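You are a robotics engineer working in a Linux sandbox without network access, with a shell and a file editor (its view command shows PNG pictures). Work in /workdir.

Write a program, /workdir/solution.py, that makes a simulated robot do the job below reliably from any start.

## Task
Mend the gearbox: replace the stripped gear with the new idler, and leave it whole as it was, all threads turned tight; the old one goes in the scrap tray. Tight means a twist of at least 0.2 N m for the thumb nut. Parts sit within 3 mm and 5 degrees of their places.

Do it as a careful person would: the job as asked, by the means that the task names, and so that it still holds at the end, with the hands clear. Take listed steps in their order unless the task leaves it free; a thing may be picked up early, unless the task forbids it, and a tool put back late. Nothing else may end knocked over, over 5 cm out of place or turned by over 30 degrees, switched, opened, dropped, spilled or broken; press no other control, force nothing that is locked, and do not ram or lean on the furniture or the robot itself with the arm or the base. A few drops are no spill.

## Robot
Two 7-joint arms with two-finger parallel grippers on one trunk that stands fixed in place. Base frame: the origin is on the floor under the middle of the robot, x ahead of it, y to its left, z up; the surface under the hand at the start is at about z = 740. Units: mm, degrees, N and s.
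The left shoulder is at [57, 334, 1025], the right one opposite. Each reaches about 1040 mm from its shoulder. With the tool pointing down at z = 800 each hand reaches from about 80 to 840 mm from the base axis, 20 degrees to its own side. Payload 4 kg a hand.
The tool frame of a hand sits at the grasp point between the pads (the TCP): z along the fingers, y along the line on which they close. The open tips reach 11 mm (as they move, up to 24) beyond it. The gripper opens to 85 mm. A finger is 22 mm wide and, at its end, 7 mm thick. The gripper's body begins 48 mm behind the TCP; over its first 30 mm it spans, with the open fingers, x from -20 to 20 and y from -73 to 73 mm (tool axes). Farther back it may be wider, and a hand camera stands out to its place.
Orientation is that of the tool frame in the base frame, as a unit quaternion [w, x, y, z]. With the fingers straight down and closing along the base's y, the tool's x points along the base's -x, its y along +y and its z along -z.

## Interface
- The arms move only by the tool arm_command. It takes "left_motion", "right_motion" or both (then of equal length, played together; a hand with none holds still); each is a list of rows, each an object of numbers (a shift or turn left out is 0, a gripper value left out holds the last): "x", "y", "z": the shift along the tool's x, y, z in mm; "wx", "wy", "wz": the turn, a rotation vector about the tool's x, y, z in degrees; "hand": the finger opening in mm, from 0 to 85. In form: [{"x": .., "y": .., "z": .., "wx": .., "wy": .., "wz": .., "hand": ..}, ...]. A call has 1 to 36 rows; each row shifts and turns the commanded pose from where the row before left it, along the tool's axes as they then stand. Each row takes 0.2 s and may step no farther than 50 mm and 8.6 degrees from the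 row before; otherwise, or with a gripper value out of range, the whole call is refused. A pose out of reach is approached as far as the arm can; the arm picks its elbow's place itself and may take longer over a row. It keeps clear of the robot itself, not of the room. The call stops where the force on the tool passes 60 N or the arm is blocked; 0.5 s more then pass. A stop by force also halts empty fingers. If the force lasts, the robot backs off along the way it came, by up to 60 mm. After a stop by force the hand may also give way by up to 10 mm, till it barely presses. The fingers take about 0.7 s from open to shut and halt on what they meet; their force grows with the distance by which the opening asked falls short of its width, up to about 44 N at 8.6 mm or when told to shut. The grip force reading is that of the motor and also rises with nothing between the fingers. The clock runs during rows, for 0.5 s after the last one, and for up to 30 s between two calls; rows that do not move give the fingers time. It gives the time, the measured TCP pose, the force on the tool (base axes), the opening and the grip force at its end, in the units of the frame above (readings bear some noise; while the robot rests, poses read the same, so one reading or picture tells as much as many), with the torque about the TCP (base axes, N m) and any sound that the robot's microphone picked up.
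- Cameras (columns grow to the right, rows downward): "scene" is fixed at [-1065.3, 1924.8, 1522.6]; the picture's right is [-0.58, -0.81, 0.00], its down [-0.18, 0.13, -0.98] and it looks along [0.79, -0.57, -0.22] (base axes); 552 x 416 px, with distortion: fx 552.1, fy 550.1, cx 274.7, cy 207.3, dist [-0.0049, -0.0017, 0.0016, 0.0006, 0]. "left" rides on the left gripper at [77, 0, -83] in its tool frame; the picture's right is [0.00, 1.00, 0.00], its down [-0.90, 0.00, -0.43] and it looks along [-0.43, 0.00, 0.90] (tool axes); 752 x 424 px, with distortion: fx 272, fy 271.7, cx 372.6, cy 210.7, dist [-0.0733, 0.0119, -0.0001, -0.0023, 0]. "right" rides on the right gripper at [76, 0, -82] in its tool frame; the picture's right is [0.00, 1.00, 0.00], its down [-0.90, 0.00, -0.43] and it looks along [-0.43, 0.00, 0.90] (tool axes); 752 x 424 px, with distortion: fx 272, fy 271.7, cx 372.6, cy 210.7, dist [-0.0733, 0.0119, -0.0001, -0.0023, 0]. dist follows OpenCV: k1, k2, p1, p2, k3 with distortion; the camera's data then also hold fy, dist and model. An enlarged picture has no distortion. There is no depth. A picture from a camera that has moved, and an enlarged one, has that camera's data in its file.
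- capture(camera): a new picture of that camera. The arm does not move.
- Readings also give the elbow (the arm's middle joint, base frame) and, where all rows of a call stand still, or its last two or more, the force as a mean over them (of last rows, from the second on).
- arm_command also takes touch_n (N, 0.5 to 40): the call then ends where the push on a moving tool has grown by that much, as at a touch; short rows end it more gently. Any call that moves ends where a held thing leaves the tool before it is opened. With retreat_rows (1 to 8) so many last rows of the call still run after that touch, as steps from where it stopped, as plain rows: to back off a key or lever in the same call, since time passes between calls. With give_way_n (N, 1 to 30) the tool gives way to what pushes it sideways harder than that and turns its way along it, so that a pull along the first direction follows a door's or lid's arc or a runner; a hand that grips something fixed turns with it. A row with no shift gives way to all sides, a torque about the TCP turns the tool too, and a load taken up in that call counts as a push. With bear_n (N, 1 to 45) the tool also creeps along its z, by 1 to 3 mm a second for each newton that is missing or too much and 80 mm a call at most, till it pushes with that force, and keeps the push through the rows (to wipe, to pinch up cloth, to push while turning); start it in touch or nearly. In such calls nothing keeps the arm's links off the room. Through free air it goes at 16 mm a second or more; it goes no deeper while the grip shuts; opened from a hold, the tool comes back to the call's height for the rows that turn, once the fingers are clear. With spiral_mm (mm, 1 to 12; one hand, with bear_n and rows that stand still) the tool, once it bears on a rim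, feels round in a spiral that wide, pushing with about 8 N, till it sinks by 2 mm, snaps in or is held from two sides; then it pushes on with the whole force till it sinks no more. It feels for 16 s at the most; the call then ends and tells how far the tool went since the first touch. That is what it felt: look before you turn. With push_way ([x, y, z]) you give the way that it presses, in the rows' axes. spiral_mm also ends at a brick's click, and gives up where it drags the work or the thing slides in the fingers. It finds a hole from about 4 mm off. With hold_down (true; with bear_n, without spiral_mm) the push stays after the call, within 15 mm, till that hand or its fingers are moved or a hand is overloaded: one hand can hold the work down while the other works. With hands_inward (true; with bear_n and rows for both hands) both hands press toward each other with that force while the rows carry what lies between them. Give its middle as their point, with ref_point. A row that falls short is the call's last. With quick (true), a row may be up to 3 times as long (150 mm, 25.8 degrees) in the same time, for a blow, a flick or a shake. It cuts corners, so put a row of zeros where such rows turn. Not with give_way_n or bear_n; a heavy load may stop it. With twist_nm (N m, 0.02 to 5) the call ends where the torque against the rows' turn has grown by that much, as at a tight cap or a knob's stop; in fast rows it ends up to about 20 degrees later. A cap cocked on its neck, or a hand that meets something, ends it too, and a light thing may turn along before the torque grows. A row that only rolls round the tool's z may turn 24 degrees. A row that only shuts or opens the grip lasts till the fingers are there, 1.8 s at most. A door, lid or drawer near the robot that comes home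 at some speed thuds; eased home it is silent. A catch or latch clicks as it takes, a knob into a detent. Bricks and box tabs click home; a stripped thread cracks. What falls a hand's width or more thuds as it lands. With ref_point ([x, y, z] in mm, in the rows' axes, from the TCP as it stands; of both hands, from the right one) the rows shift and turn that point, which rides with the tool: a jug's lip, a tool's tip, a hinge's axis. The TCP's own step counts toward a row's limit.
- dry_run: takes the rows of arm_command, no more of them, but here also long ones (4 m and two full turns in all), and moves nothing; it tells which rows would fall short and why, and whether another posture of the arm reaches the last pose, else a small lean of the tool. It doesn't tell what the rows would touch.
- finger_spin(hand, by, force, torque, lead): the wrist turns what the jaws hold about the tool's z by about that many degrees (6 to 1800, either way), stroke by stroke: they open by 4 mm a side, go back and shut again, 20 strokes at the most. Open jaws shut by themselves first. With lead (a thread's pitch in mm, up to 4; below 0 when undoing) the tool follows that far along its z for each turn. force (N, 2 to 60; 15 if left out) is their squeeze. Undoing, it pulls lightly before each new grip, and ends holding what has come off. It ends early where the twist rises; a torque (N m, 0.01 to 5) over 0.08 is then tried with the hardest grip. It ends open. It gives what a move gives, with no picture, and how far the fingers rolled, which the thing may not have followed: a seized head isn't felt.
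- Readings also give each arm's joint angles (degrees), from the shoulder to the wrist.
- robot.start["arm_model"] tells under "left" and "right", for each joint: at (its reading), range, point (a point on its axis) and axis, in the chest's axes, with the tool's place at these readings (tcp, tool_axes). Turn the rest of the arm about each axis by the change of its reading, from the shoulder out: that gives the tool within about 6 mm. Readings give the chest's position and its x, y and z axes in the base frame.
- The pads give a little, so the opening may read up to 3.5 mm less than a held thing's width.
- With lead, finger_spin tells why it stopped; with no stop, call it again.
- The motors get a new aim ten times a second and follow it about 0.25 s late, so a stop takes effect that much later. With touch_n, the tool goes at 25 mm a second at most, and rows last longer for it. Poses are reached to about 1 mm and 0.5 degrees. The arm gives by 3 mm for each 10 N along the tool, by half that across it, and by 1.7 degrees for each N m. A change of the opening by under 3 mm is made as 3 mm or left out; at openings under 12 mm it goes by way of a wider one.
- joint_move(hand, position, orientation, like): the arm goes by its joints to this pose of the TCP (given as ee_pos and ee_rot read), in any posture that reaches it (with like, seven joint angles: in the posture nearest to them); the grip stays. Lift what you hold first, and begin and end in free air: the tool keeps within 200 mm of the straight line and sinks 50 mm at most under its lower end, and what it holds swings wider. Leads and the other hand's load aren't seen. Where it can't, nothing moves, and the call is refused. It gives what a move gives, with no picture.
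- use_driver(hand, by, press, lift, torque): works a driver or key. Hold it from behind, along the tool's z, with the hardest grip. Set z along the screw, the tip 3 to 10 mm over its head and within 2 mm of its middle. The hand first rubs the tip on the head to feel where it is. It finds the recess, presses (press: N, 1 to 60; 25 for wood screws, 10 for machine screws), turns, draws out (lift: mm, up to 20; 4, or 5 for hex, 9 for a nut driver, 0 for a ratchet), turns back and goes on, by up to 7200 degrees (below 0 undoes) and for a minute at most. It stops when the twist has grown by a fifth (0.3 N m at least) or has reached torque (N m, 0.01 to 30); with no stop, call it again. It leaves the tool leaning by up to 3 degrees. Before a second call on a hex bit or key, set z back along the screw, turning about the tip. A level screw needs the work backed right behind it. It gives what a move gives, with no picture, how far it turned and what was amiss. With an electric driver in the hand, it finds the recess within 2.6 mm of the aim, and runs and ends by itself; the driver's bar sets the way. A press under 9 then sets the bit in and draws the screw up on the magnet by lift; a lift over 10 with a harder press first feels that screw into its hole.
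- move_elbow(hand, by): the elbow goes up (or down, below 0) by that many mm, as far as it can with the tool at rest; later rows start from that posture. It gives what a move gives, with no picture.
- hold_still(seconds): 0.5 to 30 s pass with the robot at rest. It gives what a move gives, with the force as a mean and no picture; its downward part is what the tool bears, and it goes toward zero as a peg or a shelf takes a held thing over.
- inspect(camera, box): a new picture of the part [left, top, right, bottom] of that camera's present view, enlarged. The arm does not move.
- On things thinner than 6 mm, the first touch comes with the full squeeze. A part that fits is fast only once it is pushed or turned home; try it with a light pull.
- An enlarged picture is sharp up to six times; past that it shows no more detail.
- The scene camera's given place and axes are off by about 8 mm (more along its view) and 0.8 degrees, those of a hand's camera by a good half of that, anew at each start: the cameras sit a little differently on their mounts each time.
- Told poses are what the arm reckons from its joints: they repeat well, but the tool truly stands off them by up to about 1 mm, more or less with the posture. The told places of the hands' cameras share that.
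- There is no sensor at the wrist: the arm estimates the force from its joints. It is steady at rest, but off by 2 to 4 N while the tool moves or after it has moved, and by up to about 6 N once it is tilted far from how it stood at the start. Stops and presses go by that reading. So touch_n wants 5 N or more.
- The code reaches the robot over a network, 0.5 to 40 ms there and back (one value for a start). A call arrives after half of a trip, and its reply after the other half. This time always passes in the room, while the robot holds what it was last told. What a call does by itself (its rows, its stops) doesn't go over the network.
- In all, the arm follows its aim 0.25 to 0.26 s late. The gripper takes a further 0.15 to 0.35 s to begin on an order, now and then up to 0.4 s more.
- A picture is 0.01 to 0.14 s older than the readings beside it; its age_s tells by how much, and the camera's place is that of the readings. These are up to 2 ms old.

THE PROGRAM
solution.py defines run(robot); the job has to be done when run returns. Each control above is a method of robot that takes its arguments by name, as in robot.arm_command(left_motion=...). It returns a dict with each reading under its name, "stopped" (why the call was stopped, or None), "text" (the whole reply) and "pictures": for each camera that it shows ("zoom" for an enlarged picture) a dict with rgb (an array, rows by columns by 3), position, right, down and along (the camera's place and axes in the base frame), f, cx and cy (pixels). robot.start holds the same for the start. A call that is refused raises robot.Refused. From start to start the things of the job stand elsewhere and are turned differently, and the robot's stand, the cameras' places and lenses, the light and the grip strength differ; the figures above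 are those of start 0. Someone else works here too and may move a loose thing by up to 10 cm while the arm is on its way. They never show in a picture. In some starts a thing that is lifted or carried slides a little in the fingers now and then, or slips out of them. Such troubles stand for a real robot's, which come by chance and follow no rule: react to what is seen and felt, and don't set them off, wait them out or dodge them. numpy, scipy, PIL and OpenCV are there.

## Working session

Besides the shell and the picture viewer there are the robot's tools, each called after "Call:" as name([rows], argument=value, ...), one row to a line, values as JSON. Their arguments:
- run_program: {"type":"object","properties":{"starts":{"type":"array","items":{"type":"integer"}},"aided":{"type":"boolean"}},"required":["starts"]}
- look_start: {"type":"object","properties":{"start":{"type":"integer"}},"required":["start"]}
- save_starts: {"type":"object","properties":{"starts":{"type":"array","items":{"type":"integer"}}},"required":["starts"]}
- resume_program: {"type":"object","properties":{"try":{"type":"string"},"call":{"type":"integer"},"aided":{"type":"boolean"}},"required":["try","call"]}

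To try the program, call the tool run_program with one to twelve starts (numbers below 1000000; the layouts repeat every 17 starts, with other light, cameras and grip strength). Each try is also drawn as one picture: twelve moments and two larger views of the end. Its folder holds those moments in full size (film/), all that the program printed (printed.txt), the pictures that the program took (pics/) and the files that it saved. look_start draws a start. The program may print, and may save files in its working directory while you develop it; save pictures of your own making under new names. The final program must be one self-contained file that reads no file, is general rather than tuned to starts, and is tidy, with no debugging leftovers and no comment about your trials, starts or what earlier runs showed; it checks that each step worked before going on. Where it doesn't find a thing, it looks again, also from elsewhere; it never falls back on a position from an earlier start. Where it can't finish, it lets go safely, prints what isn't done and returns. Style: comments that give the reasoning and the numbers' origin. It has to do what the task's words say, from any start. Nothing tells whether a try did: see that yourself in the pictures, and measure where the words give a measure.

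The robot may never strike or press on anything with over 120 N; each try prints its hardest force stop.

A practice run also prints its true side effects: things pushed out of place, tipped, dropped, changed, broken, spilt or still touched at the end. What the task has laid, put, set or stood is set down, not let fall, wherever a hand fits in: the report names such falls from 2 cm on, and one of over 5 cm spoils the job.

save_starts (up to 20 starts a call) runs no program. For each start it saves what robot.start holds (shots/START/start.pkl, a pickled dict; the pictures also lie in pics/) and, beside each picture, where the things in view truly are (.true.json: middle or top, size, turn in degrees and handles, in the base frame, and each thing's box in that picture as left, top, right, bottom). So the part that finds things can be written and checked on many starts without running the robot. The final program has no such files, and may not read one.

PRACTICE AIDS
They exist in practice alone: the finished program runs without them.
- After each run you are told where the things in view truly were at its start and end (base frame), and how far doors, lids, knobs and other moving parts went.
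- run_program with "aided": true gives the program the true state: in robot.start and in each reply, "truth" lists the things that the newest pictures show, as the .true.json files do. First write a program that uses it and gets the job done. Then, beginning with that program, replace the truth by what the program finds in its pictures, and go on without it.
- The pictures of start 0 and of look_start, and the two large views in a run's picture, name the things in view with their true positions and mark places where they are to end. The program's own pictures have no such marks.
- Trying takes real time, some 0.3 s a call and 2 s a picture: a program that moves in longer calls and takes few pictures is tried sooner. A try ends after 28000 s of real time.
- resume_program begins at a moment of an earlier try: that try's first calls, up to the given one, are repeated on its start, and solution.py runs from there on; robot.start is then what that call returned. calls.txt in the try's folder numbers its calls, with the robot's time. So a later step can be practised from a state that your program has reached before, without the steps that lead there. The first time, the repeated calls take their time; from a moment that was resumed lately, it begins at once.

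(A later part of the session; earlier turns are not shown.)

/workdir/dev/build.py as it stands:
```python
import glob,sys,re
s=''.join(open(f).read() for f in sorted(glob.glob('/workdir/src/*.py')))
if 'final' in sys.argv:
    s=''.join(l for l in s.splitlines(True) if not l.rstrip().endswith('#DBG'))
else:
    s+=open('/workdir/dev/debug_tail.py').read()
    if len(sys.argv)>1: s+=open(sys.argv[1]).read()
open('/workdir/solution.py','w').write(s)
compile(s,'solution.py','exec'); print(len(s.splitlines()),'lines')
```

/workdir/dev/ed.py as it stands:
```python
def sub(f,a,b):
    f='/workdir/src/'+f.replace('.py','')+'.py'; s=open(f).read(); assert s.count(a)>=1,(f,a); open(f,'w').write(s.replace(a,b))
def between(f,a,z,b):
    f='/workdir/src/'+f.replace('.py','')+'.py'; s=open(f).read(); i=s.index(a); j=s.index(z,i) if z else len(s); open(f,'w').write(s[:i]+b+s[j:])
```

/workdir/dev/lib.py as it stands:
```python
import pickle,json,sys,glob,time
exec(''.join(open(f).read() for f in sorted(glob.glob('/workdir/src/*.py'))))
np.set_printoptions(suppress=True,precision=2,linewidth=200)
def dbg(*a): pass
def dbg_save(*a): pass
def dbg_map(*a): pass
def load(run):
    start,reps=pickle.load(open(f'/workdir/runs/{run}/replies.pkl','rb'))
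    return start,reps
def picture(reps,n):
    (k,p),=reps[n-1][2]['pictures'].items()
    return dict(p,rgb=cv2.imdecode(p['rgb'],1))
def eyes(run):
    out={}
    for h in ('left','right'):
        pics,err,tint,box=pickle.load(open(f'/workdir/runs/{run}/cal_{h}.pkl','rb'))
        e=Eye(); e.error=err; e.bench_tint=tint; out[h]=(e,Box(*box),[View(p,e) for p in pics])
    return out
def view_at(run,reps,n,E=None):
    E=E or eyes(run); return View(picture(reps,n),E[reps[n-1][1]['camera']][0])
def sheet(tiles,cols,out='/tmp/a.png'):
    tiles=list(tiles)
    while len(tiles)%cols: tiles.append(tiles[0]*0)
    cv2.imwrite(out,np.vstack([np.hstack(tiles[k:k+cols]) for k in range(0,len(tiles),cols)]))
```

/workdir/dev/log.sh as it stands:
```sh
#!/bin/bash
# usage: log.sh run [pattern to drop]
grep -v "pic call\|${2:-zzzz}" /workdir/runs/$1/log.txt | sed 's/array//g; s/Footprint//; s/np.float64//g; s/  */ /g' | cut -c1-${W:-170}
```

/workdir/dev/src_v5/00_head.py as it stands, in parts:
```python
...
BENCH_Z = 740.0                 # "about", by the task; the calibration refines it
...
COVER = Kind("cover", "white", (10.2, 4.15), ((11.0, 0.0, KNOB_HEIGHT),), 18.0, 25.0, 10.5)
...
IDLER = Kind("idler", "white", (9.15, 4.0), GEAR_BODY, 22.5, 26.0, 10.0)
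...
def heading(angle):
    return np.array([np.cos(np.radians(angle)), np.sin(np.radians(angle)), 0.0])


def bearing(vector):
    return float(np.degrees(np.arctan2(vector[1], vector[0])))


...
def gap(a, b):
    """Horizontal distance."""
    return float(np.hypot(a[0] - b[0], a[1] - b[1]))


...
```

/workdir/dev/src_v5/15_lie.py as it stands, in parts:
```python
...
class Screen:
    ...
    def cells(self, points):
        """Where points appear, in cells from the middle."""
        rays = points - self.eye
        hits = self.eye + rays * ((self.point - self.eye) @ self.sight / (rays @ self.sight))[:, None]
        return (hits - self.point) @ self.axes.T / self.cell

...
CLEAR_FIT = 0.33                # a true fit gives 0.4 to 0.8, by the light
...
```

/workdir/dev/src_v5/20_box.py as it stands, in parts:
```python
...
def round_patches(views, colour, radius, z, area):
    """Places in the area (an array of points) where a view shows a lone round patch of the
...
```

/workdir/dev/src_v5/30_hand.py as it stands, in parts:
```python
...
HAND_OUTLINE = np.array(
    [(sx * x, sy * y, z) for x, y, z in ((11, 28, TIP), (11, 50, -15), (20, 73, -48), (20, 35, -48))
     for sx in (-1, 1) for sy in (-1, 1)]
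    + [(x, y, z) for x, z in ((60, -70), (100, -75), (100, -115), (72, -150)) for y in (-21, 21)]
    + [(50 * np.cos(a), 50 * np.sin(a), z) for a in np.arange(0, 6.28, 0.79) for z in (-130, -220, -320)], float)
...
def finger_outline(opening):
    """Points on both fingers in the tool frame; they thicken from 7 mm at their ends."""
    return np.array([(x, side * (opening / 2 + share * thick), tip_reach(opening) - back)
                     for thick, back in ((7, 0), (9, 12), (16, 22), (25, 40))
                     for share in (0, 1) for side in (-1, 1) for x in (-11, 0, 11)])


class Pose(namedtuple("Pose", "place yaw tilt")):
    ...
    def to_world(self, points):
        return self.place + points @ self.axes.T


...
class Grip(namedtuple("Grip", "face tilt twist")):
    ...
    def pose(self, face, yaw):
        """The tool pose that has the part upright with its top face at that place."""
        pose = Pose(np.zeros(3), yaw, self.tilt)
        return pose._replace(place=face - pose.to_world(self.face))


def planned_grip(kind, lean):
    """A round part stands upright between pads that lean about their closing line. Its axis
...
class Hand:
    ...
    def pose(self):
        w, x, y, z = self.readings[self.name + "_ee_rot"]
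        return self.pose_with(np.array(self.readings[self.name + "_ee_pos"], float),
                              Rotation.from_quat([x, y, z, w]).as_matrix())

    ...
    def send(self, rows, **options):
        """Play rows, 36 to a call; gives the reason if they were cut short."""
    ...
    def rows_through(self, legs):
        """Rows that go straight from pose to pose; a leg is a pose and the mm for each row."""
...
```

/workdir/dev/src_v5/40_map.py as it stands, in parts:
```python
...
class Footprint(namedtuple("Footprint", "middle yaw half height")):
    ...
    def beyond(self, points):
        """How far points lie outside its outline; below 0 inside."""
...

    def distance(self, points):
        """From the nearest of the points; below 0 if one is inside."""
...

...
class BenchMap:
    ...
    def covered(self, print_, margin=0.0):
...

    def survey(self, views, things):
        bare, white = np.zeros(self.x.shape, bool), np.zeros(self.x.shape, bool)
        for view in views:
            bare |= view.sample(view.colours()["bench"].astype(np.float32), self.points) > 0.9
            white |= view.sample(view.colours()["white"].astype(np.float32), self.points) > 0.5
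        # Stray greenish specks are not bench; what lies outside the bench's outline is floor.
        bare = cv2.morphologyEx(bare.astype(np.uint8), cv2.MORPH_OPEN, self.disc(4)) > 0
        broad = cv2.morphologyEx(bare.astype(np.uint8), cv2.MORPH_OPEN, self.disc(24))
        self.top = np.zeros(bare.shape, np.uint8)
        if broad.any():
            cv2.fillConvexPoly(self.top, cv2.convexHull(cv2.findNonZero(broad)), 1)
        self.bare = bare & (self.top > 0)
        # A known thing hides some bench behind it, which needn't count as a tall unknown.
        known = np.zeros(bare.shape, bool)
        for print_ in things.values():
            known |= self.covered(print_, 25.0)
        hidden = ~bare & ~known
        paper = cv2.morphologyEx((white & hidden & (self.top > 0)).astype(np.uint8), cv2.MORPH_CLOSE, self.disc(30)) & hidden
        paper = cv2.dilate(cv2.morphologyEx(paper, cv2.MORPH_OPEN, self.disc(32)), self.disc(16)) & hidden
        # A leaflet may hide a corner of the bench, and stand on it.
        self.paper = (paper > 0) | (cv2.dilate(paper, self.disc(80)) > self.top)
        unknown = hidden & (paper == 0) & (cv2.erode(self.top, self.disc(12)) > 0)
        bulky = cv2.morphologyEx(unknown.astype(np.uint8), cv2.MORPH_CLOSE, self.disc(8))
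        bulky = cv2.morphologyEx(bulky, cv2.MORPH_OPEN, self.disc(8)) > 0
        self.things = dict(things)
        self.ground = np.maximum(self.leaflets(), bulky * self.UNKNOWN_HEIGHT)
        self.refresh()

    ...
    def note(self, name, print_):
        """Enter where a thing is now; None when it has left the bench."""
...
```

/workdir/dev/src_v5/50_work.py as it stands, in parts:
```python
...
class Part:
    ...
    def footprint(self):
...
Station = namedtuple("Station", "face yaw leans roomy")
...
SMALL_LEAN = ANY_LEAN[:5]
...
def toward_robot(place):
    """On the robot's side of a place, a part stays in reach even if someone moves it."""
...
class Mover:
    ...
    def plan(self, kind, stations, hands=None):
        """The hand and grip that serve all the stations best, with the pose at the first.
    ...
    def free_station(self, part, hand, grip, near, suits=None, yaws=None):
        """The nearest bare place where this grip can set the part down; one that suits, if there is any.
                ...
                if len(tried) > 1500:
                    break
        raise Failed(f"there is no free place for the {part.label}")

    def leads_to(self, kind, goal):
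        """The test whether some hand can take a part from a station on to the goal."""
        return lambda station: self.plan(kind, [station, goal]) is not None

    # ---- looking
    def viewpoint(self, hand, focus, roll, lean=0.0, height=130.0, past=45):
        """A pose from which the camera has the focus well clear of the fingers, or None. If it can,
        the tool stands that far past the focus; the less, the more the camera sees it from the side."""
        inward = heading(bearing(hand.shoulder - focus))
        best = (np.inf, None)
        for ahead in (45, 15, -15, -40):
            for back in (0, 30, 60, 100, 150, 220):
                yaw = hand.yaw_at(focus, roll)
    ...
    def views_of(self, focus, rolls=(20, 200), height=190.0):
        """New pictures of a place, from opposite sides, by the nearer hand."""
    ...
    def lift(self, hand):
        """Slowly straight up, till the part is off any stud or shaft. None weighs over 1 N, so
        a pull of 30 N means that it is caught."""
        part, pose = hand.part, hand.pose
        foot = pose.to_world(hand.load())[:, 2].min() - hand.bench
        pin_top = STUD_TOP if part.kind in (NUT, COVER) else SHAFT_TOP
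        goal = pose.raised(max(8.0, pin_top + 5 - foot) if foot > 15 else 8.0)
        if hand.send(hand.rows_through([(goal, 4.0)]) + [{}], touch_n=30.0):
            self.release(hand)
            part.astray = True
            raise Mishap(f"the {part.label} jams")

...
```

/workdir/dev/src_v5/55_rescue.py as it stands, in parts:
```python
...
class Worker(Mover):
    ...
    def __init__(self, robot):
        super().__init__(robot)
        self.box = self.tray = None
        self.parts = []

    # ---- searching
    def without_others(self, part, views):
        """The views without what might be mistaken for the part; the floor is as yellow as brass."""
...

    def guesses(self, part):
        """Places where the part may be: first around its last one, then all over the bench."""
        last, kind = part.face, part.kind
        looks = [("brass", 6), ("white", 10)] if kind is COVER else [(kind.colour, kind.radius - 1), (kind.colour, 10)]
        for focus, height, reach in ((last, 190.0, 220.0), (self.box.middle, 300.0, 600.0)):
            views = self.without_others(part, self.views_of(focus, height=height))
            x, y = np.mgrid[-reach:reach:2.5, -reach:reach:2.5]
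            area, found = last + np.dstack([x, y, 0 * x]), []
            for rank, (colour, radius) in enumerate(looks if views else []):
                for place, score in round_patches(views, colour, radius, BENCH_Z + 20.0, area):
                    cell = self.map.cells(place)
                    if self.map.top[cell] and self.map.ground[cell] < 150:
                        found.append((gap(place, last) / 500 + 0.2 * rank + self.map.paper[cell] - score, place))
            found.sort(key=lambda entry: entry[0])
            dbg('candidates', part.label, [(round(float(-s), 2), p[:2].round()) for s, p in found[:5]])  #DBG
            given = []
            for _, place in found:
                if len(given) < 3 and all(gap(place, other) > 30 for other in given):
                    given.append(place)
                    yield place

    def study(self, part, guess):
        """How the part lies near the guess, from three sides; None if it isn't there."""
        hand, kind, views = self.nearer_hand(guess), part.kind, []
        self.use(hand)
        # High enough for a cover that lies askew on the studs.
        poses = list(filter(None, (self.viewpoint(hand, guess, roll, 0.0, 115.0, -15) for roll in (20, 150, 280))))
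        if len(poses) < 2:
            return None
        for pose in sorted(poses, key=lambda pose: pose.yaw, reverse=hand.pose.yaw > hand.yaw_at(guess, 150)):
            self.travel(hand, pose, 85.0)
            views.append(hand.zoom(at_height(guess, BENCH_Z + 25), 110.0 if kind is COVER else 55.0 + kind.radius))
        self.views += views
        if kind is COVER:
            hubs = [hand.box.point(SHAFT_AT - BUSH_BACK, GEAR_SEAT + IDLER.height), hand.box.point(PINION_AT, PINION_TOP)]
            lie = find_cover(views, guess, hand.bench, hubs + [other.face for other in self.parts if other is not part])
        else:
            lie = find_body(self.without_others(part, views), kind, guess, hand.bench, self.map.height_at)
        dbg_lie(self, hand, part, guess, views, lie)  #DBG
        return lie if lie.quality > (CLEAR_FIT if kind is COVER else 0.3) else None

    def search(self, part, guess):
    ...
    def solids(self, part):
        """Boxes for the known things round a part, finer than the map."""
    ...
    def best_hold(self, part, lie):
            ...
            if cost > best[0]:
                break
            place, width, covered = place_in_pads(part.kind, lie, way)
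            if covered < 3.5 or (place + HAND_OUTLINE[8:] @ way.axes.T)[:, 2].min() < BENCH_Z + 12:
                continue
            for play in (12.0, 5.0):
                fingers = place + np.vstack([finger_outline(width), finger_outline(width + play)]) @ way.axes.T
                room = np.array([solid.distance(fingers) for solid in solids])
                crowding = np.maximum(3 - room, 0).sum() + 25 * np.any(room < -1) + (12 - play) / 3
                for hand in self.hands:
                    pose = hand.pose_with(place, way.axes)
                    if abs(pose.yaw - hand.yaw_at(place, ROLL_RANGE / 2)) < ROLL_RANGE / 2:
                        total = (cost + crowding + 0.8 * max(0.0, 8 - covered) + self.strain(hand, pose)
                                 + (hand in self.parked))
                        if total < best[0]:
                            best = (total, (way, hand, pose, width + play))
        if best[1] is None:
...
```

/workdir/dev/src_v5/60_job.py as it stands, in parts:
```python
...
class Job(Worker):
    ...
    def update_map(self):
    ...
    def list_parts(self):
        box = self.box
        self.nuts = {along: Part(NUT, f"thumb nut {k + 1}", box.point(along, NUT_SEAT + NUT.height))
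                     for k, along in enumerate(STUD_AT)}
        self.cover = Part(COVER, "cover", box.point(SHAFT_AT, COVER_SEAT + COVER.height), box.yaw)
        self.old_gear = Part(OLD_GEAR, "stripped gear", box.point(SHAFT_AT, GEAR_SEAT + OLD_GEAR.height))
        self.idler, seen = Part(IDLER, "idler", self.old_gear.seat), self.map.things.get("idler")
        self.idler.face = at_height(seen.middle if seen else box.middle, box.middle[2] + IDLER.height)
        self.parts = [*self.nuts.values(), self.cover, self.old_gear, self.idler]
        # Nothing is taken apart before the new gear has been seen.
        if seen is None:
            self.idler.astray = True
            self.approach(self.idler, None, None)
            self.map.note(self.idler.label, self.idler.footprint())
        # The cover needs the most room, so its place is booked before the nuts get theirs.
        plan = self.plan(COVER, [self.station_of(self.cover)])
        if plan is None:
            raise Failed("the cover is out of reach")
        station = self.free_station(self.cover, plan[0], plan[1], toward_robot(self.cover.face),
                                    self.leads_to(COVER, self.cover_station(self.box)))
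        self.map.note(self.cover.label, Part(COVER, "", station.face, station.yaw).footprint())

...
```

View /workdir/runs/025_start203/map.png

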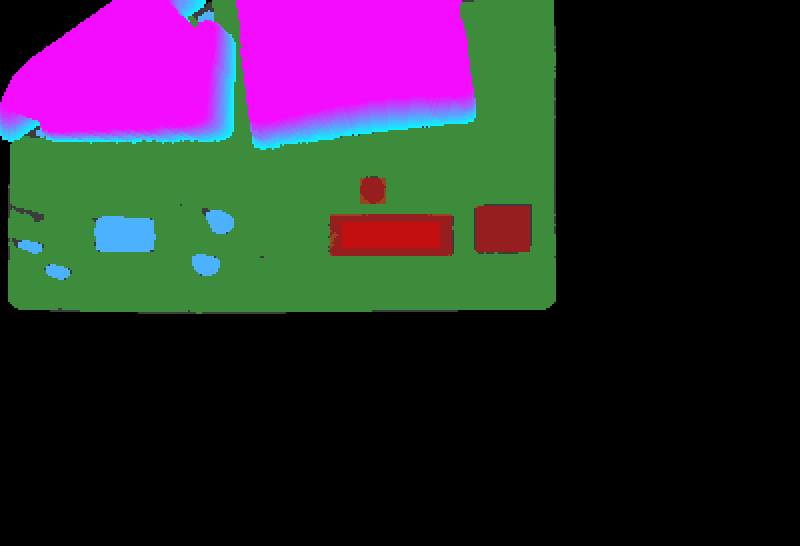

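```bash
cd /workdir && cat > /tmp/e.py <<'EOF'
exec(open('dev/ed.py').read())
between('50_work','    def leads_to(self','    # ---- looking','''    def leads_to(self, kind, goal):
        """The test whether some hand can take a part from a station on to the goal, with 15 mm of
        reach to spare."""
        def test(station):
            farther = station._replace(face=station.face + 15 * heading(bearing(station.face)))
            return all(self.plan(kind, [start, goal]) for start in (farther, station))

        return test

''')
sub('50_work','''        if hand.send(hand.rows_through([(goal, 4.0)]) + [{}], touch_n=30.0):
''','''        stopped = hand.send(hand.rows_through([(goal, 4.0)]) + [{}], touch_n=30.0)
        if stopped or hand.pose.place[2] < goal.place[2] - 4.5:
''')
sub('50_work','''None weighs over 1 N, so
        a pull of 30 N means that it is caught."""''','''None weighs over 1 N, so
        a pull of 30 N, or an arm that stays behind, means that it is caught."""''')
sub('40_map','''        self.things = dict(things)
        self.ground''','''        self.things, self.unknown = dict(things), unknown | bulky
        self.ground''')
between('55_rescue','    def guesses(self','    def study(self','''    def guesses(self, part):
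        """Places where the part may be, the likeliest first. The whole bench is searched in each
        pair of pictures: from over its last place, then from higher up all round the gearbox."""
        last, kind, middle = part.face, part.kind, self.box.middle
        looks = [("brass", 6), ("white", 10)] if kind is COVER else [(kind.colour, kind.radius - 1), (kind.colour, 10)]
        lookouts = [(last, (20, 200), 190.0), (middle, (110, 290), 300.0)]
        lookouts += [(middle + [0, y, 0], (20, 200), 300.0) for y in sorted((-220, 220), key=lambda y: -y * last[1])]
        x, y = np.mgrid[200:1100:2.5, -800:800:2.5]
        area, given = np.dstack([x, y, 0 * x]), []
        for focus, rolls, height in lookouts:
            views, found = self.without_others(part, self.views_of(focus, rolls, height)), []
            for rank, (colour, radius) in enumerate(looks if views else []):
                for place, score in round_patches(views, colour, radius, BENCH_Z + 20.0, area):
                    cell = self.map.cells(place)
                    if self.map.top[cell] and self.map.ground[cell] < 150 and not self.clutter[cell]:
                        found.append((gap(place, last) / 1000 + 0.2 * rank + self.map.paper[cell] - score, place))
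            found.sort(key=lambda entry: entry[0])
            dbg('candidates', part.label, [(round(float(-s), 2), p[:2].round()) for s, p in found[:5]])  #DBG
            most = len(given) + 3
            for _, place in found:
                if len(given) < most and all(gap(place, other) > 30 for other in given):
                    given.append(place)
                    yield place

''')
sub('55_rescue','''        self.parts = []

''','''        self.parts = []
        self.clutter = np.zeros_like(self.map.unknown)      # where other things stand; some look like brass

''')
sub('55_rescue','''        return lie if lie.quality > (CLEAR_FIT if kind is COVER else 0.3) else None
''','''        if self.clutter[self.map.cells(lie.face - kind.pivot * lie.axis)]:
            return None
        return lie if lie.quality > (CLEAR_FIT if kind is COVER else 0.3) else None
''')
sub('60_job','''        # The cover needs the most room''','''        self.clutter = self.map.unknown & ~self.map.covered(self.idler.footprint(), 25.0)
        # The cover needs the most room''')
EOF
python3 /tmp/e.py && python3 dev/build.py && cat > /tmp/s2.py <<'EOF'
exec(open('/workdir/dev/lib.py').read())
def offline(run):
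    start,reps=load(run); E=eyes(run)
    class R: pass
    r=R(); r.start=start
    job=Job(r)
    for h in job.hands: h.eye.error,h.eye.bench_tint,h.box=E[h.name][0].error,E[h.name][0].bench_tint,E[h.name][1]
    for n,(name,kw,rep) in enumerate(reps[:45]):
        if name=='capture' and rep.get('time',0)<60: job.views.append(view_at(run,reps,n+1,E))
    job.box=job.hands[0].box; job.update_map(); job.list_parts()
    return job,reps,E
if __name__=='__main__':
    run='025_start201'; job,reps,E=offline(run)
    ns=[n+1 for n,(name,kw,r) in enumerate(reps) if name=='capture' and 182<n<195]
    sets=[[view_at(run,reps,n,E) for n in ns[k:k+2]] for k in (0,2)]+[[],[]]
    job.views_of=lambda *a: sets.pop(0)
    dbg=print
    nut=job.nuts[84.0]; nut.face=np.array([660,100,760.]); nut.astray=True
    t=time.time(); print([p.round() for p in job.guesses(nut)], time.time()-t)
    job,reps,E=offline('025_start203'); job.map.note('idler',None); job.map.note('cover',None)
    h=job.hands[0]; goal=Station(job.idler.seat,None,SMALL_LEAN,True); t=time.time()
    print(job.free_station(job.idler,h,planned_grip(IDLER,14),toward_robot(goal.face),job.leads_to(IDLER,goal)),time.time()-t)
EOF
OMP_NUM_THREADS=1 python3 /tmp/s2.py
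```

```text
2247 lines
candidates thumb nut 1 [(0.79, array([720., -65.])), (0.69, array([ 798., -170.])), (0.58, array([720., -62.])), (0.47, array([ 798., -170.])), (0.18, array([ 645., -180.]))]
candidates thumb nut 1 [(0.83, array([718., -65.])), (0.63, array([718., -65.])), (0.34, array([555., 650.])), (0.21, array([628., -28.])), (0.14, array([ 640., -208.]))]
candidates thumb nut 1 []
candidates thumb nut 1 []
[array([720., -65., 760.]), array([ 798., -170.,  760.]), array([ 645., -180.,  760.]), array([555., 650., 760.]), array([628., -28., 760.])] 0.25423121452331543
tray Footprint(middle=array([ 692., -208.,  740.]), yaw=90, half=(55.0, 45.0), height=25.0) 0.9995161890983582
idler Footprint(middle=array([768.,  52., 750.]), yaw=0.0, half=(26.0, 26.0), height=22.5)
Station(face=array([708.  , 196.  , 762.86]), yaw=None, leans=(0, 3, -3, 6, -6, 10, -10, 14, -14, 18, -18, 22, -22, 26, -26, 30, -30), roomy=False) 0.11898183822631836
```

Call:
run_program(starts=[201,203])

```text
start 201: the program ran to its end; ended at 805 s after 310 calls; force stops 0; side effects: none; picture: runs/026_start201/film.png
truly, at the start (base frame, mm): output gear middle [630.0, -22.0, 778.0], turned -90.0 degrees; idler middle [631.0, 196.0, 751.0], turned 119.0 degrees; gearbox cover middle [630.0, 15.0, 799.0], turned -90.0 degrees; thumb nut middle [630.0, 99.0, 805.0], turned -90.0 degrees; thumb nut middle [630.0, -69.0, 805.0], turned -90.0 degrees; stripped gear middle [630.0, 28.0, 778.0], turned -83.0 degrees; steer scrap top [640.0, -205.0, 744.0], turned -90.0 degrees; scrap tray middle [640.0, -205.0, 752.0], turned -90.0 degrees; drive shoe middle [570.0, 385.0, 759.0], turned -90.0 degrees; sampler barrel middle [655.0, 355.0, 780.0], turned -90.0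 degrees
truly, at the end (base frame, mm): output gear middle [630.0, -22.0, 778.0], turned -90.0 degrees; idler middle [630.0, 28.0, 778.0], turned 112.0 degrees; gearbox cover middle [630.0, 14.0, 799.0], turned -90.0 degrees; thumb nut middle [630.0, 99.0, 805.0], turned -156.0 degrees; thumb nut middle [630.0, -69.0, 805.0], turned 112.0 degrees; stripped gear middle [639.0, -209.0, 755.0], turned -98.0 degrees; steer scrap top [640.0, -205.0, 744.0], turned -90.0 degrees; drive shoe middle [570.0, 385.0, 759.0], turned -90.0 degrees; sampler barrel middle [655.0, 355.0, 780.0], turned -90.0 degrees
Trying again: the thumb nut slipped out of the fingers.
Done: the new idler is in, the gearbox is closed and tight, the stripped gear is in the tray.
time 804.7 calls 310 cpu 28

start 203: the program ran to its end; ended at 756 s after 276 calls; force stops 0; side effects: none; picture: runs/026_start203/film.png
truly, at the start (base frame, mm): output gear middle [680.0, -22.0, 778.0], turned -90.0 degrees; idler middle [772.0, 53.0, 751.0], turned 121.0 degrees; gearbox cover middle [680.0, 15.0, 799.0], turned -90.0 degrees; thumb nut middle [680.0, 99.0, 805.0], turned -90.0 degrees; thumb nut middle [680.0, -69.0, 805.0], turned -90.0 degrees; stripped gear middle [680.0, 28.0, 778.0], turned -83.0 degrees; steer scrap top [690.0, -205.0, 744.0], turned -90.0 degrees; scrap tray middle [690.0, -205.0, 752.0], turned -90.0 degrees; drive shoe middle [620.0, 385.0, 759.0], turned -90.0 degrees; sampler barrel middle [705.0, 355.0, 780.0], turned -90.0 degrees
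truly, at the end (base frame, mm): output gear middle [680.0, -22.0, 778.0], turned -90.0 degrees; idler middle [680.0, 28.0, 778.0], turned 128.0 degrees; gearbox cover middle [680.0, 14.0, 799.0], turned -90.0 degrees; thumb nut middle [680.0, 99.0, 805.0], turned -59.0 degrees; thumb nut middle [680.0, -69.0, 805.0], turned 127.0 degrees; stripped gear middle [689.0, -204.0, 755.0], turned -112.0 degrees; steer scrap top [690.0, -205.0, 744.0], turned -90.0 degrees; drive shoe middle [620.0, 385.0, 759.0], turned -90.0 degrees; sampler barrel middle [705.0, 355.0, 780.0], turned -90.0 degrees
Done: the new idler is in, the gearbox is closed and tight, the stripped gear is in the tray.
time 755.8 calls 276 cpu 21
```

```bash
cd /workdir && W=190 dev/log.sh 026_start201 "stroke\|pull\|travel" | sed -n '/MISHAP/,$p' | head -40; cat dev/drop_any.py
```

```text
 409 MISHAP the thumb nut slipped out of the fingers
 419 candidates thumb nut 1 [(0.9, ([690., 102.])), (0.7, ([692., 100.])), (0.33, ([638., -45.])), (0.28, ([638., -45.])), (0.13, ([495., 130.]))]
 430 sides [(63, 0.84, 0.07), (152, 0.8, 0.0)]
 430 LIE 0 thumb nut 1 [691.9 99.6 750.2] slant 58 az 88 q 0.84 
 430 hold cost 6.2 left handle 0 to 0 lean 20 from yaw 112 [26.55 31.87 0. ] open 38.0 covered 6.3
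 442 rescue thumb nut 1 touched True [1.37 3.1 4.86] w 37.7
 457 sides [(63, 0.85, 0.08), (166, 0.86, 0.0)]
 457 LIE 1 thumb nut 1 [691.6 99.8 750.2] slant 58 az 88 q 0.85 
 457 hold cost 9.8 left handle 0 to 0 lean -20 from yaw 280 [-13.6 -36.46 0. ] open 38.0 covered 9.4
 466 rescue thumb nut 1 touched True [ 2.18 11.76 13.89] w 38.4
 479 sides [(63, 0.85, 0.07), (163, 0.83, 0.0)]
 479 LIE 2 thumb nut 1 [691.8 99.9 750.2] slant 58 az 88 q 0.85 
 479 hold cost 16.6 left handle 0 to 0 lean -48 from yaw 277 [-12.73 -8.95 0. ] open 31.0 covered 11.0
 498 rescue thumb nut 1 touched False [0.07 0.22 0.6 ] w 25.6
 510 set down thumb nut 1 [744. 124. 758.8] above 0.2 True
 517 face thumb nut q 1.00 tilt 0.0
 517 examine thumb nut 1 (([742.45, 125.37, 759.67]), ([-1.8 , 2.07, 0.87]), 'yaw 0.0', 'q 1.00')
 522 close thumb nut 1 [ 0.05 -0.59 0.4 ] w 25.6 force 48.1 False
 531 face thumb nut q 0.97 tilt 0.7
 531 grip thumb nut 1 (([0.52, 0.99, 0.26]), 'tilt 0.2', 'yaw -0.0', 'exp 260.8', 'q 0.97') w 25.6
 536 lowered thumb nut 1 7.0 above 0.7 off before [-0.04 0.72] after [0.96 0.22] yaw off -0.0
 552 nut rise 6.11 by size [1.14 0.28 6.36] q 0.99
 631 nut rise 0.83 by size [0.85 0.2 1.02] q 0.91
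 652 nut rise 0.63 by size [0.64 0.45 0.96] q 0.90
 654 ===== screw the second thumb nut tight
 667 face thumb nut q 1.00 tilt 0.0
 667 examine thumb nut 2 (([719.82, -91.56, 760.47]), ([0.08, 0.18, 1.22]), 'yaw 0.0', 'q 1.00')
 673 close thumb nut 2 [-0.42 -0.07 -0.25] w 26.0 force 48.3 False
 677 face thumb nut q 0.99 tilt 0.6
 677 grip thumb nut 2 (([0.43, 0.27, 6.98]), 'tilt 0.4', 'yaw -0.0', 'exp 9.4', 'q 0.99') w 26.0
 681 lowered thumb nut 2 7.0 above 1.5 off before [-0.49 -0.09] after [-0.79 0.01] yaw off 0.2
 698 nut rise 5.75 by size [-1.03 0.28 6.31] q 1.00
 776 nut rise 0.61 by size [-1.01 0.39 1.16] q 1.00
 798 nut rise 0.43 by size [-1.03 0.31 1. ] q 0.99
 799 ===== check the result and take the hands away


def drop(job, hand, rng, ends):
    """Test only: let go of the part somewhere along a carry, at the height of a real one."""
    a, b = ends
    share = rng.uniform(0, 1.0)
    spot = a + share * (b - a) + np.r_[rng.uniform(-8, 8, 2), 0]
    way = heading(bearing(b - a) + rng.choice([0, 180]))
    pose = hand.grip.pose(at_height(spot, hand.bench + hand.part.kind.height + 35 + (1 - share) * 35), hand.pose.yaw)
    job.travel(hand, pose._replace(place=pose.place - 15 * way))
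    now = hand.pose
    lift = max(0, max(job.map.lift_needed(job.outline(hand, now._replace(place=now.place + k * way))) for k in (10, 20, 30, 40)))
    hand.move([now.raised(lift)], 10.0)
    now = hand.pose
    rows = hand.rows_through([(now._replace(place=now.place + 40 * way), 13.0)])
    rows[0]['hand'] = hand.opening + 5
    part, hand.part = hand.part, None
    hand.send(rows + [{}] * 6)
    hand.part = part
    dbg('DROPPED at', hand.pose.place)
    try: hand.lose_part()
    except Mishap: pass
    job.free_hands()

def _run(robot):
    job = Job(robot)
    rng = np.random.default_rng(int(abs(robot.start['left_ee_pos'][0]) * 1000 + robot.start['right_ee_pos'][2] * 10))
    steps = job.steps()
    def drops(part, a, b, n):
        for k in range(n):
            def step():
                hand = job.take(part)
                dbg('RECOVERED', part.label, k)
                drop(job, hand, rng, (at_height(a, 740), at_height(b, 740)))
            job.persist(step)
    for number, (name, step) in enumerate(steps):
        try:
            dbg('=====', name)
            job.persist(step)
            if number == 3:
                drops(job.cover, job.box.point(SHAFT_AT), job.cover.face, DROPS[0])
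                job.persist(lambda: job.lay_aside_for(job.take(job.cover), job.cover_station(job.box)))
                job.approach(job.old_gear, None, None); job.mesh_phase = job.old_gear.yaw + PHASE_ERROR
                drops(job.old_gear, job.box.point(SHAFT_AT), job.tray.middle, DROPS[1])
            if number == 4:
                drops(job.idler, job.box.point(SHAFT_AT), job.idler.face, DROPS[2])
            if number == LAST: break
        except Exception as f:
            print('FAILED', name, f); dbg('FAILED', traceback.format_exc()); job.give_up(); return
    print('all recovered')
DROPS, PHASE_ERROR, LAST = (0, 3, 3), 7.0, 6
```

View /workdir/runs/026_start201/film.png

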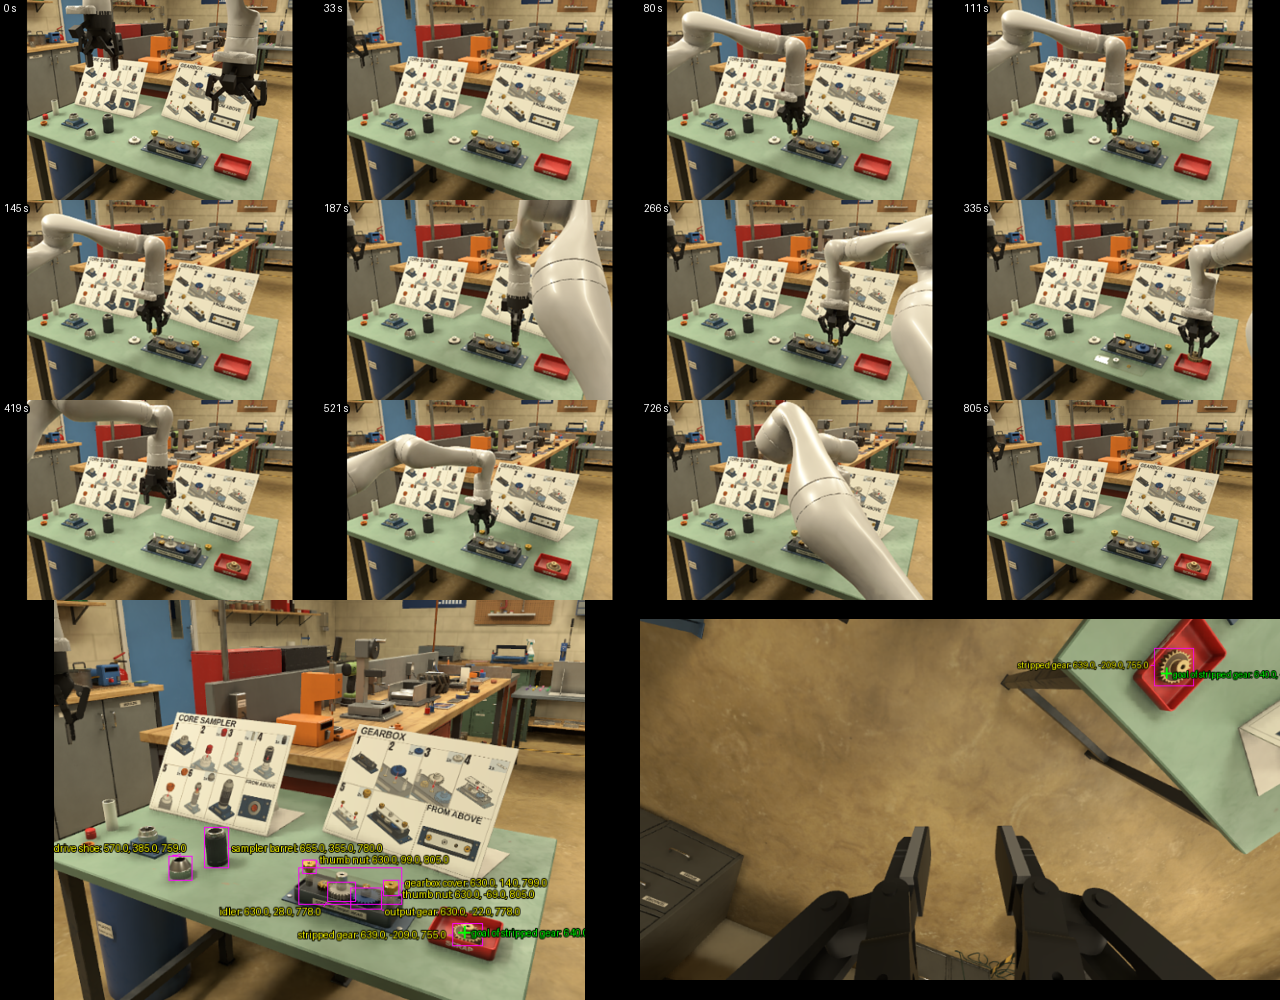

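```bash
cd /workdir && cat > /tmp/f1.py <<'EOF'
exec(open('/workdir/dev/lib.py').read())
start,reps=load(sys.argv[1]); a,b=float(sys.argv[2]),float(sys.argv[3]); h=sys.argv[4]
for n,(name,kw,r) in enumerate(reps):
    if name=='arm_command' and a<r['time']<b:
        print(n+1,r['time'],len(kw[h+'_motion']),kw.get('touch_n'),r[h+'_ee_pos'],'F',r[h+'_wrist_force'],'T',r[h+'_wrist_torque'],r[h+'_grip_width'],(r['stopped'] or '')[:110])
EOF
python3 /tmp/f1.py 026_start201 432 500 left
```

```text
181 437.0 21 None [702.4, 125.6, 798.9] F [0.9, -0.6, -0.8] T [0.17, 0.09, 0.01] 37.7 
182 439.0 7 7.0 [702.0, 125.3, 785.0] F [0.9, -0.1, -0.5] T [0.21, 0.05, -0.15] 37.7 
183 441.7 10 7.0 [699.9, 116.8, 776.4] F [1.6, -0.9, -0.2] T [0.15, 0.04, 0.02] 37.7 stopped in row 10 (left hand): the force on the tool changed by as much as was asked; the commanded pose now l
184 442.4 1 None [699.8, 117.2, 776.5] F [2.9, -1.7, -0.3] T [0.17, 0.04, 0.04] 37.7 
185 444.0 5 None [699.5, 117.6, 806.3] F [0.8, -0.4, -0.7] T [0.07, 0.27, -0.15] 37.7 
186 448.7 21 None [676.9, 106.8, 854.6] F [0.3, 0.7, 1.4] T [-0.1, 0.12, 0.07] 85.3 
188 452.7 17 None [701.9, 96.6, 854.5] F [0.3, 2.0, -0.3] T [-0.18, 0.07, 0.07] 85.3 
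190 456.7 17 None [694.9, 122.5, 854.2] F [-1.1, 0.8, -0.3] T [-0.18, -0.19, 0.15] 85.3 
192 461.3 8 None [696.5, 124.6, 801.2] F [-0.9, -0.1, -1.0] T [-0.04, -0.13, 0.13] 38.4 
193 464.4 9 7.0 [696.7, 124.2, 783.3] F [0.9, 0.3, 2.8] T [0.11, -0.13, 0.02] 38.4 
194 465.9 10 7.0 [696.7, 124.6, 782.9] F [-0.3, 0.7, 0.4] T [0.11, -0.13, -0.02] 38.4 stopped in row 5 (left hand): the force on the tool changed by as much as was asked; the commanded pose now li
195 466.6 1 None [696.7, 124.5, 783.0] F [0.3, -0.1, -0.1] T [0.11, -0.15, 0.01] 38.4 
196 468.3 5 None [696.5, 124.7, 813.2] F [-0.4, -0.1, -1.0] T [-0.02, -0.09, -0.11] 38.4 
197 470.4 8 None [694.8, 122.3, 854.9] F [-0.5, 1.9, -0.3] T [-0.23, -0.07, -0.07] 84.8 
199 475.2 17 None [702.2, 96.6, 855.0] F [-0.2, 1.2, -0.4] T [-0.02, -0.03, 0.16] 84.8 
201 479.1 17 None [677.2, 107.2, 855.4] F [0.2, 1.0, 0.8] T [-0.01, -0.14, -0.2] 84.8 
203 489.7 36 None [692.8, 112.2, 843.0] F [-0.9, 0.7, 0.0] T [-0.21, -0.12, 0.1] 31.2 
204 493.9 18 7.0 [698.7, 109.3, 786.1] F [-0.6, -0.2, 1.0] T [0.01, -0.14, 0.17] 31.2 
205 496.2 9 7.0 [696.2, 107.3, 770.0] F [2.0, -0.4, 3.2] T [0.2, -0.18, 0.04] 31.2 
206 497.5 1 None [695.4, 107.0, 769.6] F [1.1, 0.2, 3.2] T [0.19, -0.25, 0.0] 25.6 
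207 498.7 3 30.0 [695.4, 106.7, 775.7] F [1.4, -1.8, -2.2] T [0.09, -0.16, -0.13] 25.6 
```

```bash
cd /workdir && cat > /tmp/f2.py <<'EOF'
__name__='x'
exec(open('/tmp/s2.py').read())
run='026_start201'; job,reps,E=offline(run)
for n in (183,194):
    print(reps[n-1][2]['stopped'])
    h=job.hands[0]; h.readings.update(reps[n-1][2]); p=h.pose; print(p)
    for nm,pts in (('fingers',finger_outline(h.opening)),('hand',HAND_OUTLINE)):
        w=p.to_world(pts)
        for s in job.solids(job.nuts[-84.0] if job.nuts[-84.0].face[1]>0 else job.nuts[84.0]):
            d=s.distance(w)
            if d<12:
                k=np.argmin(np.maximum(s.beyond(w), w[:,2]-BENCH_Z-s.height)); print('  ',nm,'%.1f'%d,s.middle.round(),s.half,s.height,pts[k].round(),w[k].round())
        print('  lowest',w[w[:,2].argmin()],pts[w[:,2].argmin()])
print(job.box)
EOF
OMP_NUM_THREADS=1 python3 /tmp/f2.py; ls runs/026_start201/pics | sed -n 1,80p | tr '\n' ' '
```

```text
stopped in row 10 (left hand): the force on the tool changed by as much as was asked; the commanded pose now lies on the row's line, as far along as the tool got
Pose(place=array([699.9, 116.8, 776.4]), yaw=112.5858816871665, tilt=array([26.76, 31.65,  0.  ]))
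   fingers 3.2 [630. 109. 740.] (4.0, 35.0) 37.0 [-11.  26.  22.] [668. 105. 765.]
   fingers 3.2 [661.  14. 740.] (4.0, 99.0) 37.0 [-11.  26.  22.] [668. 105. 765.]
   fingers 9.8 [630.  14. 792.] [98. 25.] 54.796368359388566 [-11.  35.   0.] [664. 117. 785.]
  lowest [713.15 116.76 742.99] [-11.   -25.85  22.41]
   hand 2.1 [630. 109. 740.] (4.0, 35.0) 37.0 [-11.  28.  24.] [666. 103. 765.]
   hand 1.0 [661.  14. 740.] (4.0, 99.0) 37.0 [-11.  28.  24.] [666. 103. 765.]
   hand 10.5 [630.  14. 792.] [98. 25.] 54.796368359388566 [-11.  50. -15.] [654. 123. 803.]
  lowest [714.71 116.25 740.88] [-11. -28.  24.]
stopped in row 5 (left hand): the force on the tool changed by as much as was asked; the commanded pose now lies on the row's line, as far along as the tool got
Pose(place=array([696.7, 124.6, 782.9]), yaw=279.89111018048396, tilt=array([-13.51, -36.39,   0.  ]))
   fingers 3.4 [630. 109. 740.] (4.0, 35.0) 37.0 [ 11. -26.  22.] [666. 117. 765.]
   fingers 3.4 [661.  14. 740.] (4.0, 99.0) 37.0 [ 11. -26.  22.] [666. 117. 765.]
   fingers 8.5 [630.  14. 792.] [98. 25.] 54.796368359388566 [  0. -35.   0.] [662. 121. 790.]
  lowest [717.29 121.96 753.32] [11.   26.2  22.33]
   hand 2.2 [630. 109. 740.] (4.0, 35.0) 37.0 [ 11. -28.  24.] [664. 116. 764.]
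   hand 2.2 [661.  14. 740.] (4.0, 99.0) 37.0 [ 11. -28.  24.] [664. 116. 764.]
   hand 9.8 [630.  14. 792.] [98. 25.] 54.796368359388566 [ 11. -28.  24.] [664. 116. 764.]
  lowest [718.85 121.1  751.63] [11. 28. 24.]
Box(middle=array([630.21,  14.34, 739.8 ]), yaw=90.28200495755131)
000_left.json 000_left.png 000_right.json 000_right.png 000_scene.json 000_scene.png 006_right.json 006_right.png 008_right.json 008_right.png 011_right.json 011_right.png 013_right.json 013_right.png 015_right.json 015_right.png 018_right.json 018_right.png 020_right.json 020_right.png 024_left.json 024_left.png 027_left.json 027_left.png 029_left.json 029_left.png 032_left.json 032_left.png 034_left.json 034_left.png 037_left.json 037_left.png 039_left.json 039_left.png 045_zoom.json 045_zoom.png 096_zoom.json 096_zoom.png 137_zoom.json 137_zoom.png 148_zoom.json 148_zoom.png 150_zoom.json 150_zoom.png 157_right.json 157_right.png 163_right.json 163_right.png 164_zoom.json 164_zoom.png 168_zoom.json 168_zoom.png 174_zoom.json 174_zoom.png 182_zoom.json 182_zoom.png 184_zoom.json 184_zoom.png 190_zoom.json 190_zoom.png 197_zoom.json 197_zoom.png 199_zoom.json 199_zoom.png 207_left.json 207_left.png 210_left.json 210_left.png 212_zoom.json 212_zoom.png 214_zoom.json 214_zoom.png 216_zoom.json 216_zoom.png 224_zoom.json 224_zoom.png 226_zoom.json 226_zoom.png 228_zoom.json 228_zoom.png 
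```

```bash
cd /workdir && cat > /tmp/e.py <<'EOF'
exec(open('dev/ed.py').read())
sub('30_hand','''                     for thick, back in ((7, 0), (9, 12), (16, 22), (25, 40))
''','''                     for thick, back in ((7, 0), (8, 6), (9, 12), (12.5, 17), (16, 22), (19, 28), (22, 34), (25, 40))
''')
sub('55_rescue','np.maximum(3 - room, 0).sum()','np.maximum(4 - room, 0).sum()')
EOF
python3 /tmp/e.py && python3 dev/build.py dev/drop_any.py
```

```text
2298 lines
```

Call:
run_program(starts=[0,3,5,14], aided=true)

```text
start 0: the program ran to its end; ended at 799 s after 341 calls; force stops 0; side effects: none; picture: runs/027_start0/film.png
truly, at the start (base frame, mm): output gear middle [630.0, 28.0, 778.0], turned -90.0 degrees; idler middle [675.0, 267.0, 751.0], turned 72.0 degrees; gearbox cover middle [630.0, 65.0, 799.0], turned -90.0 degrees; thumb nut middle [630.0, 149.0, 805.0], turned -90.0 degrees; thumb nut middle [630.0, -19.0, 805.0], turned -90.0 degrees; stripped gear middle [630.0, 78.0, 778.0], turned -83.0 degrees; steer scrap top [640.0, -155.0, 744.0], turned -90.0 degrees; scrap tray middle [640.0, -155.0, 752.0], turned -90.0 degrees; drive shoe middle [570.0, 435.0, 759.0], turned -90.0 degrees; sampler barrel middle [655.0, 405.0, 780.0], turned -90.0 degrees; leaflet middle [898.0, -7.0, 873.0], turned -75.0 degrees
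truly, at the end (base frame, mm): output gear middle [630.0, 27.0, 778.0], turned -88.0 degrees; idler middle [630.0, 78.0, 778.0], turned 83.0 degrees; gearbox cover middle [630.0, 64.0, 799.0], turned -90.0 degrees; thumb nut middle [660.0, 329.0, 749.0], turned 127.0 degrees; thumb nut middle [553.0, -103.0, 749.0], turned 117.0 degrees; stripped gear middle [649.0, -135.0, 759.0], turned -13.0 degrees; steer scrap top [640.0, -155.0, 744.0], turned -90.0 degrees; scrap tray middle [640.0, -155.0, 752.0], turned -90.0 degrees; leaflet middle [898.0, -7.0, 873.0], turned -75.0 degrees; sampler barrel middle [655.0, 405.0, 780.0], turned -90.0 degrees; drive shoe middle [570.0, 435.0, 759.0], turned -90.0 degrees
all recovered
time 798.7 calls 341 cpu 49

start 3: the program ran to its end; ended at 744 s after 276 calls; force stops 0; side effects: none; picture: runs/027_start3/film.png
truly, at the start (base frame, mm): output gear middle [680.0, 28.0, 778.0], turned -90.0 degrees; idler middle [584.0, 131.0, 751.0], turned -134.0 degrees; gearbox cover middle [680.0, 65.0, 799.0], turned -90.0 degrees; thumb nut middle [680.0, 149.0, 805.0], turned -90.0 degrees; thumb nut middle [680.0, -19.0, 805.0], turned -90.0 degrees; stripped gear middle [680.0, 79.0, 778.0], turned -83.0 degrees; steer scrap top [690.0, -155.0, 744.0], turned -90.0 degrees; drive shoe middle [620.0, 435.0, 759.0], turned -90.0 degrees; sampler barrel middle [705.0, 405.0, 780.0], turned -90.0 degrees; scrap tray middle [690.0, -155.0, 752.0], turned -90.0 degrees
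truly, at the end (base frame, mm): output gear middle [680.0, 28.0, 778.0], turned -96.0 degrees; idler middle [584.0, 131.0, 751.0], turned -134.0 degrees; gearbox cover middle [588.0, -20.0, 749.0], turned -90.0 degrees; thumb nut middle [708.0, 231.0, 749.0], turned 127.0 degrees; thumb nut middle [599.0, -187.0, 749.0], turned 118.0 degrees; stripped gear middle [818.0, -147.0, 755.0], turned -13.0 degrees; steer scrap top [691.0, -159.0, 744.0], turned -88.0 degrees; drive shoe middle [620.0, 435.0, 759.0], turned -90.0 degrees; sampler barrel middle [705.0, 405.0, 780.0], turned -90.0 degrees
FAILED put the stripped gear in the scrap tray there is no free place for the stripped gear
While clearing up: there is no free place for the stripped gear.
time 744.2 calls 276 cpu 44

start 5: the program ran to its end; ended at 1164 s after 482 calls; force stops 0; side effects: none; picture: runs/027_start5/film.png
truly, at the start (base frame, mm): output gear middle [630.0, -72.0, 778.0], turned -90.0 degrees; idler middle [725.0, -50.0, 751.0], turned 11.0 degrees; gearbox cover middle [630.0, -35.0, 799.0], turned -90.0 degrees; thumb nut middle [630.0, 49.0, 805.0], turned -90.0 degrees; thumb nut middle [630.0, -119.0, 805.0], turned -90.0 degrees; stripped gear middle [630.0, -22.0, 778.0], turned -83.0 degrees; steer scrap top [640.0, -255.0, 744.0], turned -90.0 degrees; scrap tray middle [640.0, -255.0, 752.0], turned -90.0 degrees; drive shoe middle [570.0, 335.0, 759.0], turned -90.0 degrees; sampler barrel middle [655.0, 305.0, 780.0], turned -90.0 degrees
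truly, at the end (base frame, mm): output gear middle [630.0, -73.0, 778.0], turned -91.0 degrees; idler middle [630.0, -22.0, 778.0], turned -125.0 degrees; gearbox cover middle [630.0, -35.0, 799.0], turned -90.0 degrees; thumb nut middle [660.0, 135.0, 749.0], turned 140.0 degrees; thumb nut middle [720.0, -140.0, 749.0], turned 108.0 degrees; stripped gear middle [634.0, -237.0, 755.0], turned 147.0 degrees; steer scrap top [640.0, -259.0, 744.0], turned -90.0 degrees; scrap tray middle [640.0, -259.0, 752.0], turned -90.0 degrees; leaflet middle [956.0, -9.0, 873.0], turned -78.0 degrees; sampler barrel middle [655.0, 305.0, 780.0], turned -90.0 degrees; drive shoe middle [570.0, 335.0, 759.0], turned -90.0 degrees
Trying again: the left arm didn't get where it was going (stopped in row 36 (left hand): the held thing left the tool; the commanded pose is now the measured one).
While setting it down: the idler slipped out of the fingers.
all recovered
time 1163.9 calls 482 cpu 77

start 14: the program ran to its end; ended at 894 s after 386 calls; force stops 0; side effects: none; picture: runs/027_start14/film.png
truly, at the start (base frame, mm): output gear middle [630.0, -22.0, 778.0], turned -90.0 degrees; idler middle [631.0, 196.0, 751.0], turned 119.0 degrees; gearbox cover middle [630.0, 15.0, 799.0], turned -90.0 degrees; thumb nut middle [630.0, 99.0, 805.0], turned -90.0 degrees; thumb nut middle [630.0, -69.0, 805.0], turned -90.0 degrees; stripped gear middle [630.0, 28.0, 778.0], turned -83.0 degrees; steer scrap top [640.0, -205.0, 744.0], turned -90.0 degrees; scrap tray middle [640.0, -205.0, 752.0], turned -90.0 degrees; drive shoe middle [570.0, 385.0, 759.0], turned -90.0 degrees; sampler barrel middle [655.0, 355.0, 780.0], turned -90.0 degrees
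truly, at the end (base frame, mm): output gear middle [630.0, -23.0, 778.0], turned -91.0 degrees; idler middle [630.0, 29.0, 778.0], turned 52.0 degrees; gearbox cover middle [630.0, 14.0, 799.0], turned -90.0 degrees; thumb nut middle [719.0, 88.0, 749.0], turned 45.0 degrees; thumb nut middle [721.0, -93.0, 749.0], turned 119.0 degrees; stripped gear middle [639.0, -207.0, 755.0], turned -124.0 degrees; steer scrap top [640.0, -207.0, 744.0], turned -90.0 degrees; scrap tray middle [640.0, -207.0, 752.0], turned -90.0 degrees; sampler barrel middle [655.0, 355.0, 780.0], turned -90.0 degrees; leaflet middle [973.0, 4.0, 873.0], turned -102.0 degrees; drive shoe middle [570.0, 385.0, 759.0], turned -90.0 degrees
all recovered
time 893.8 calls 386 cpu 57
```

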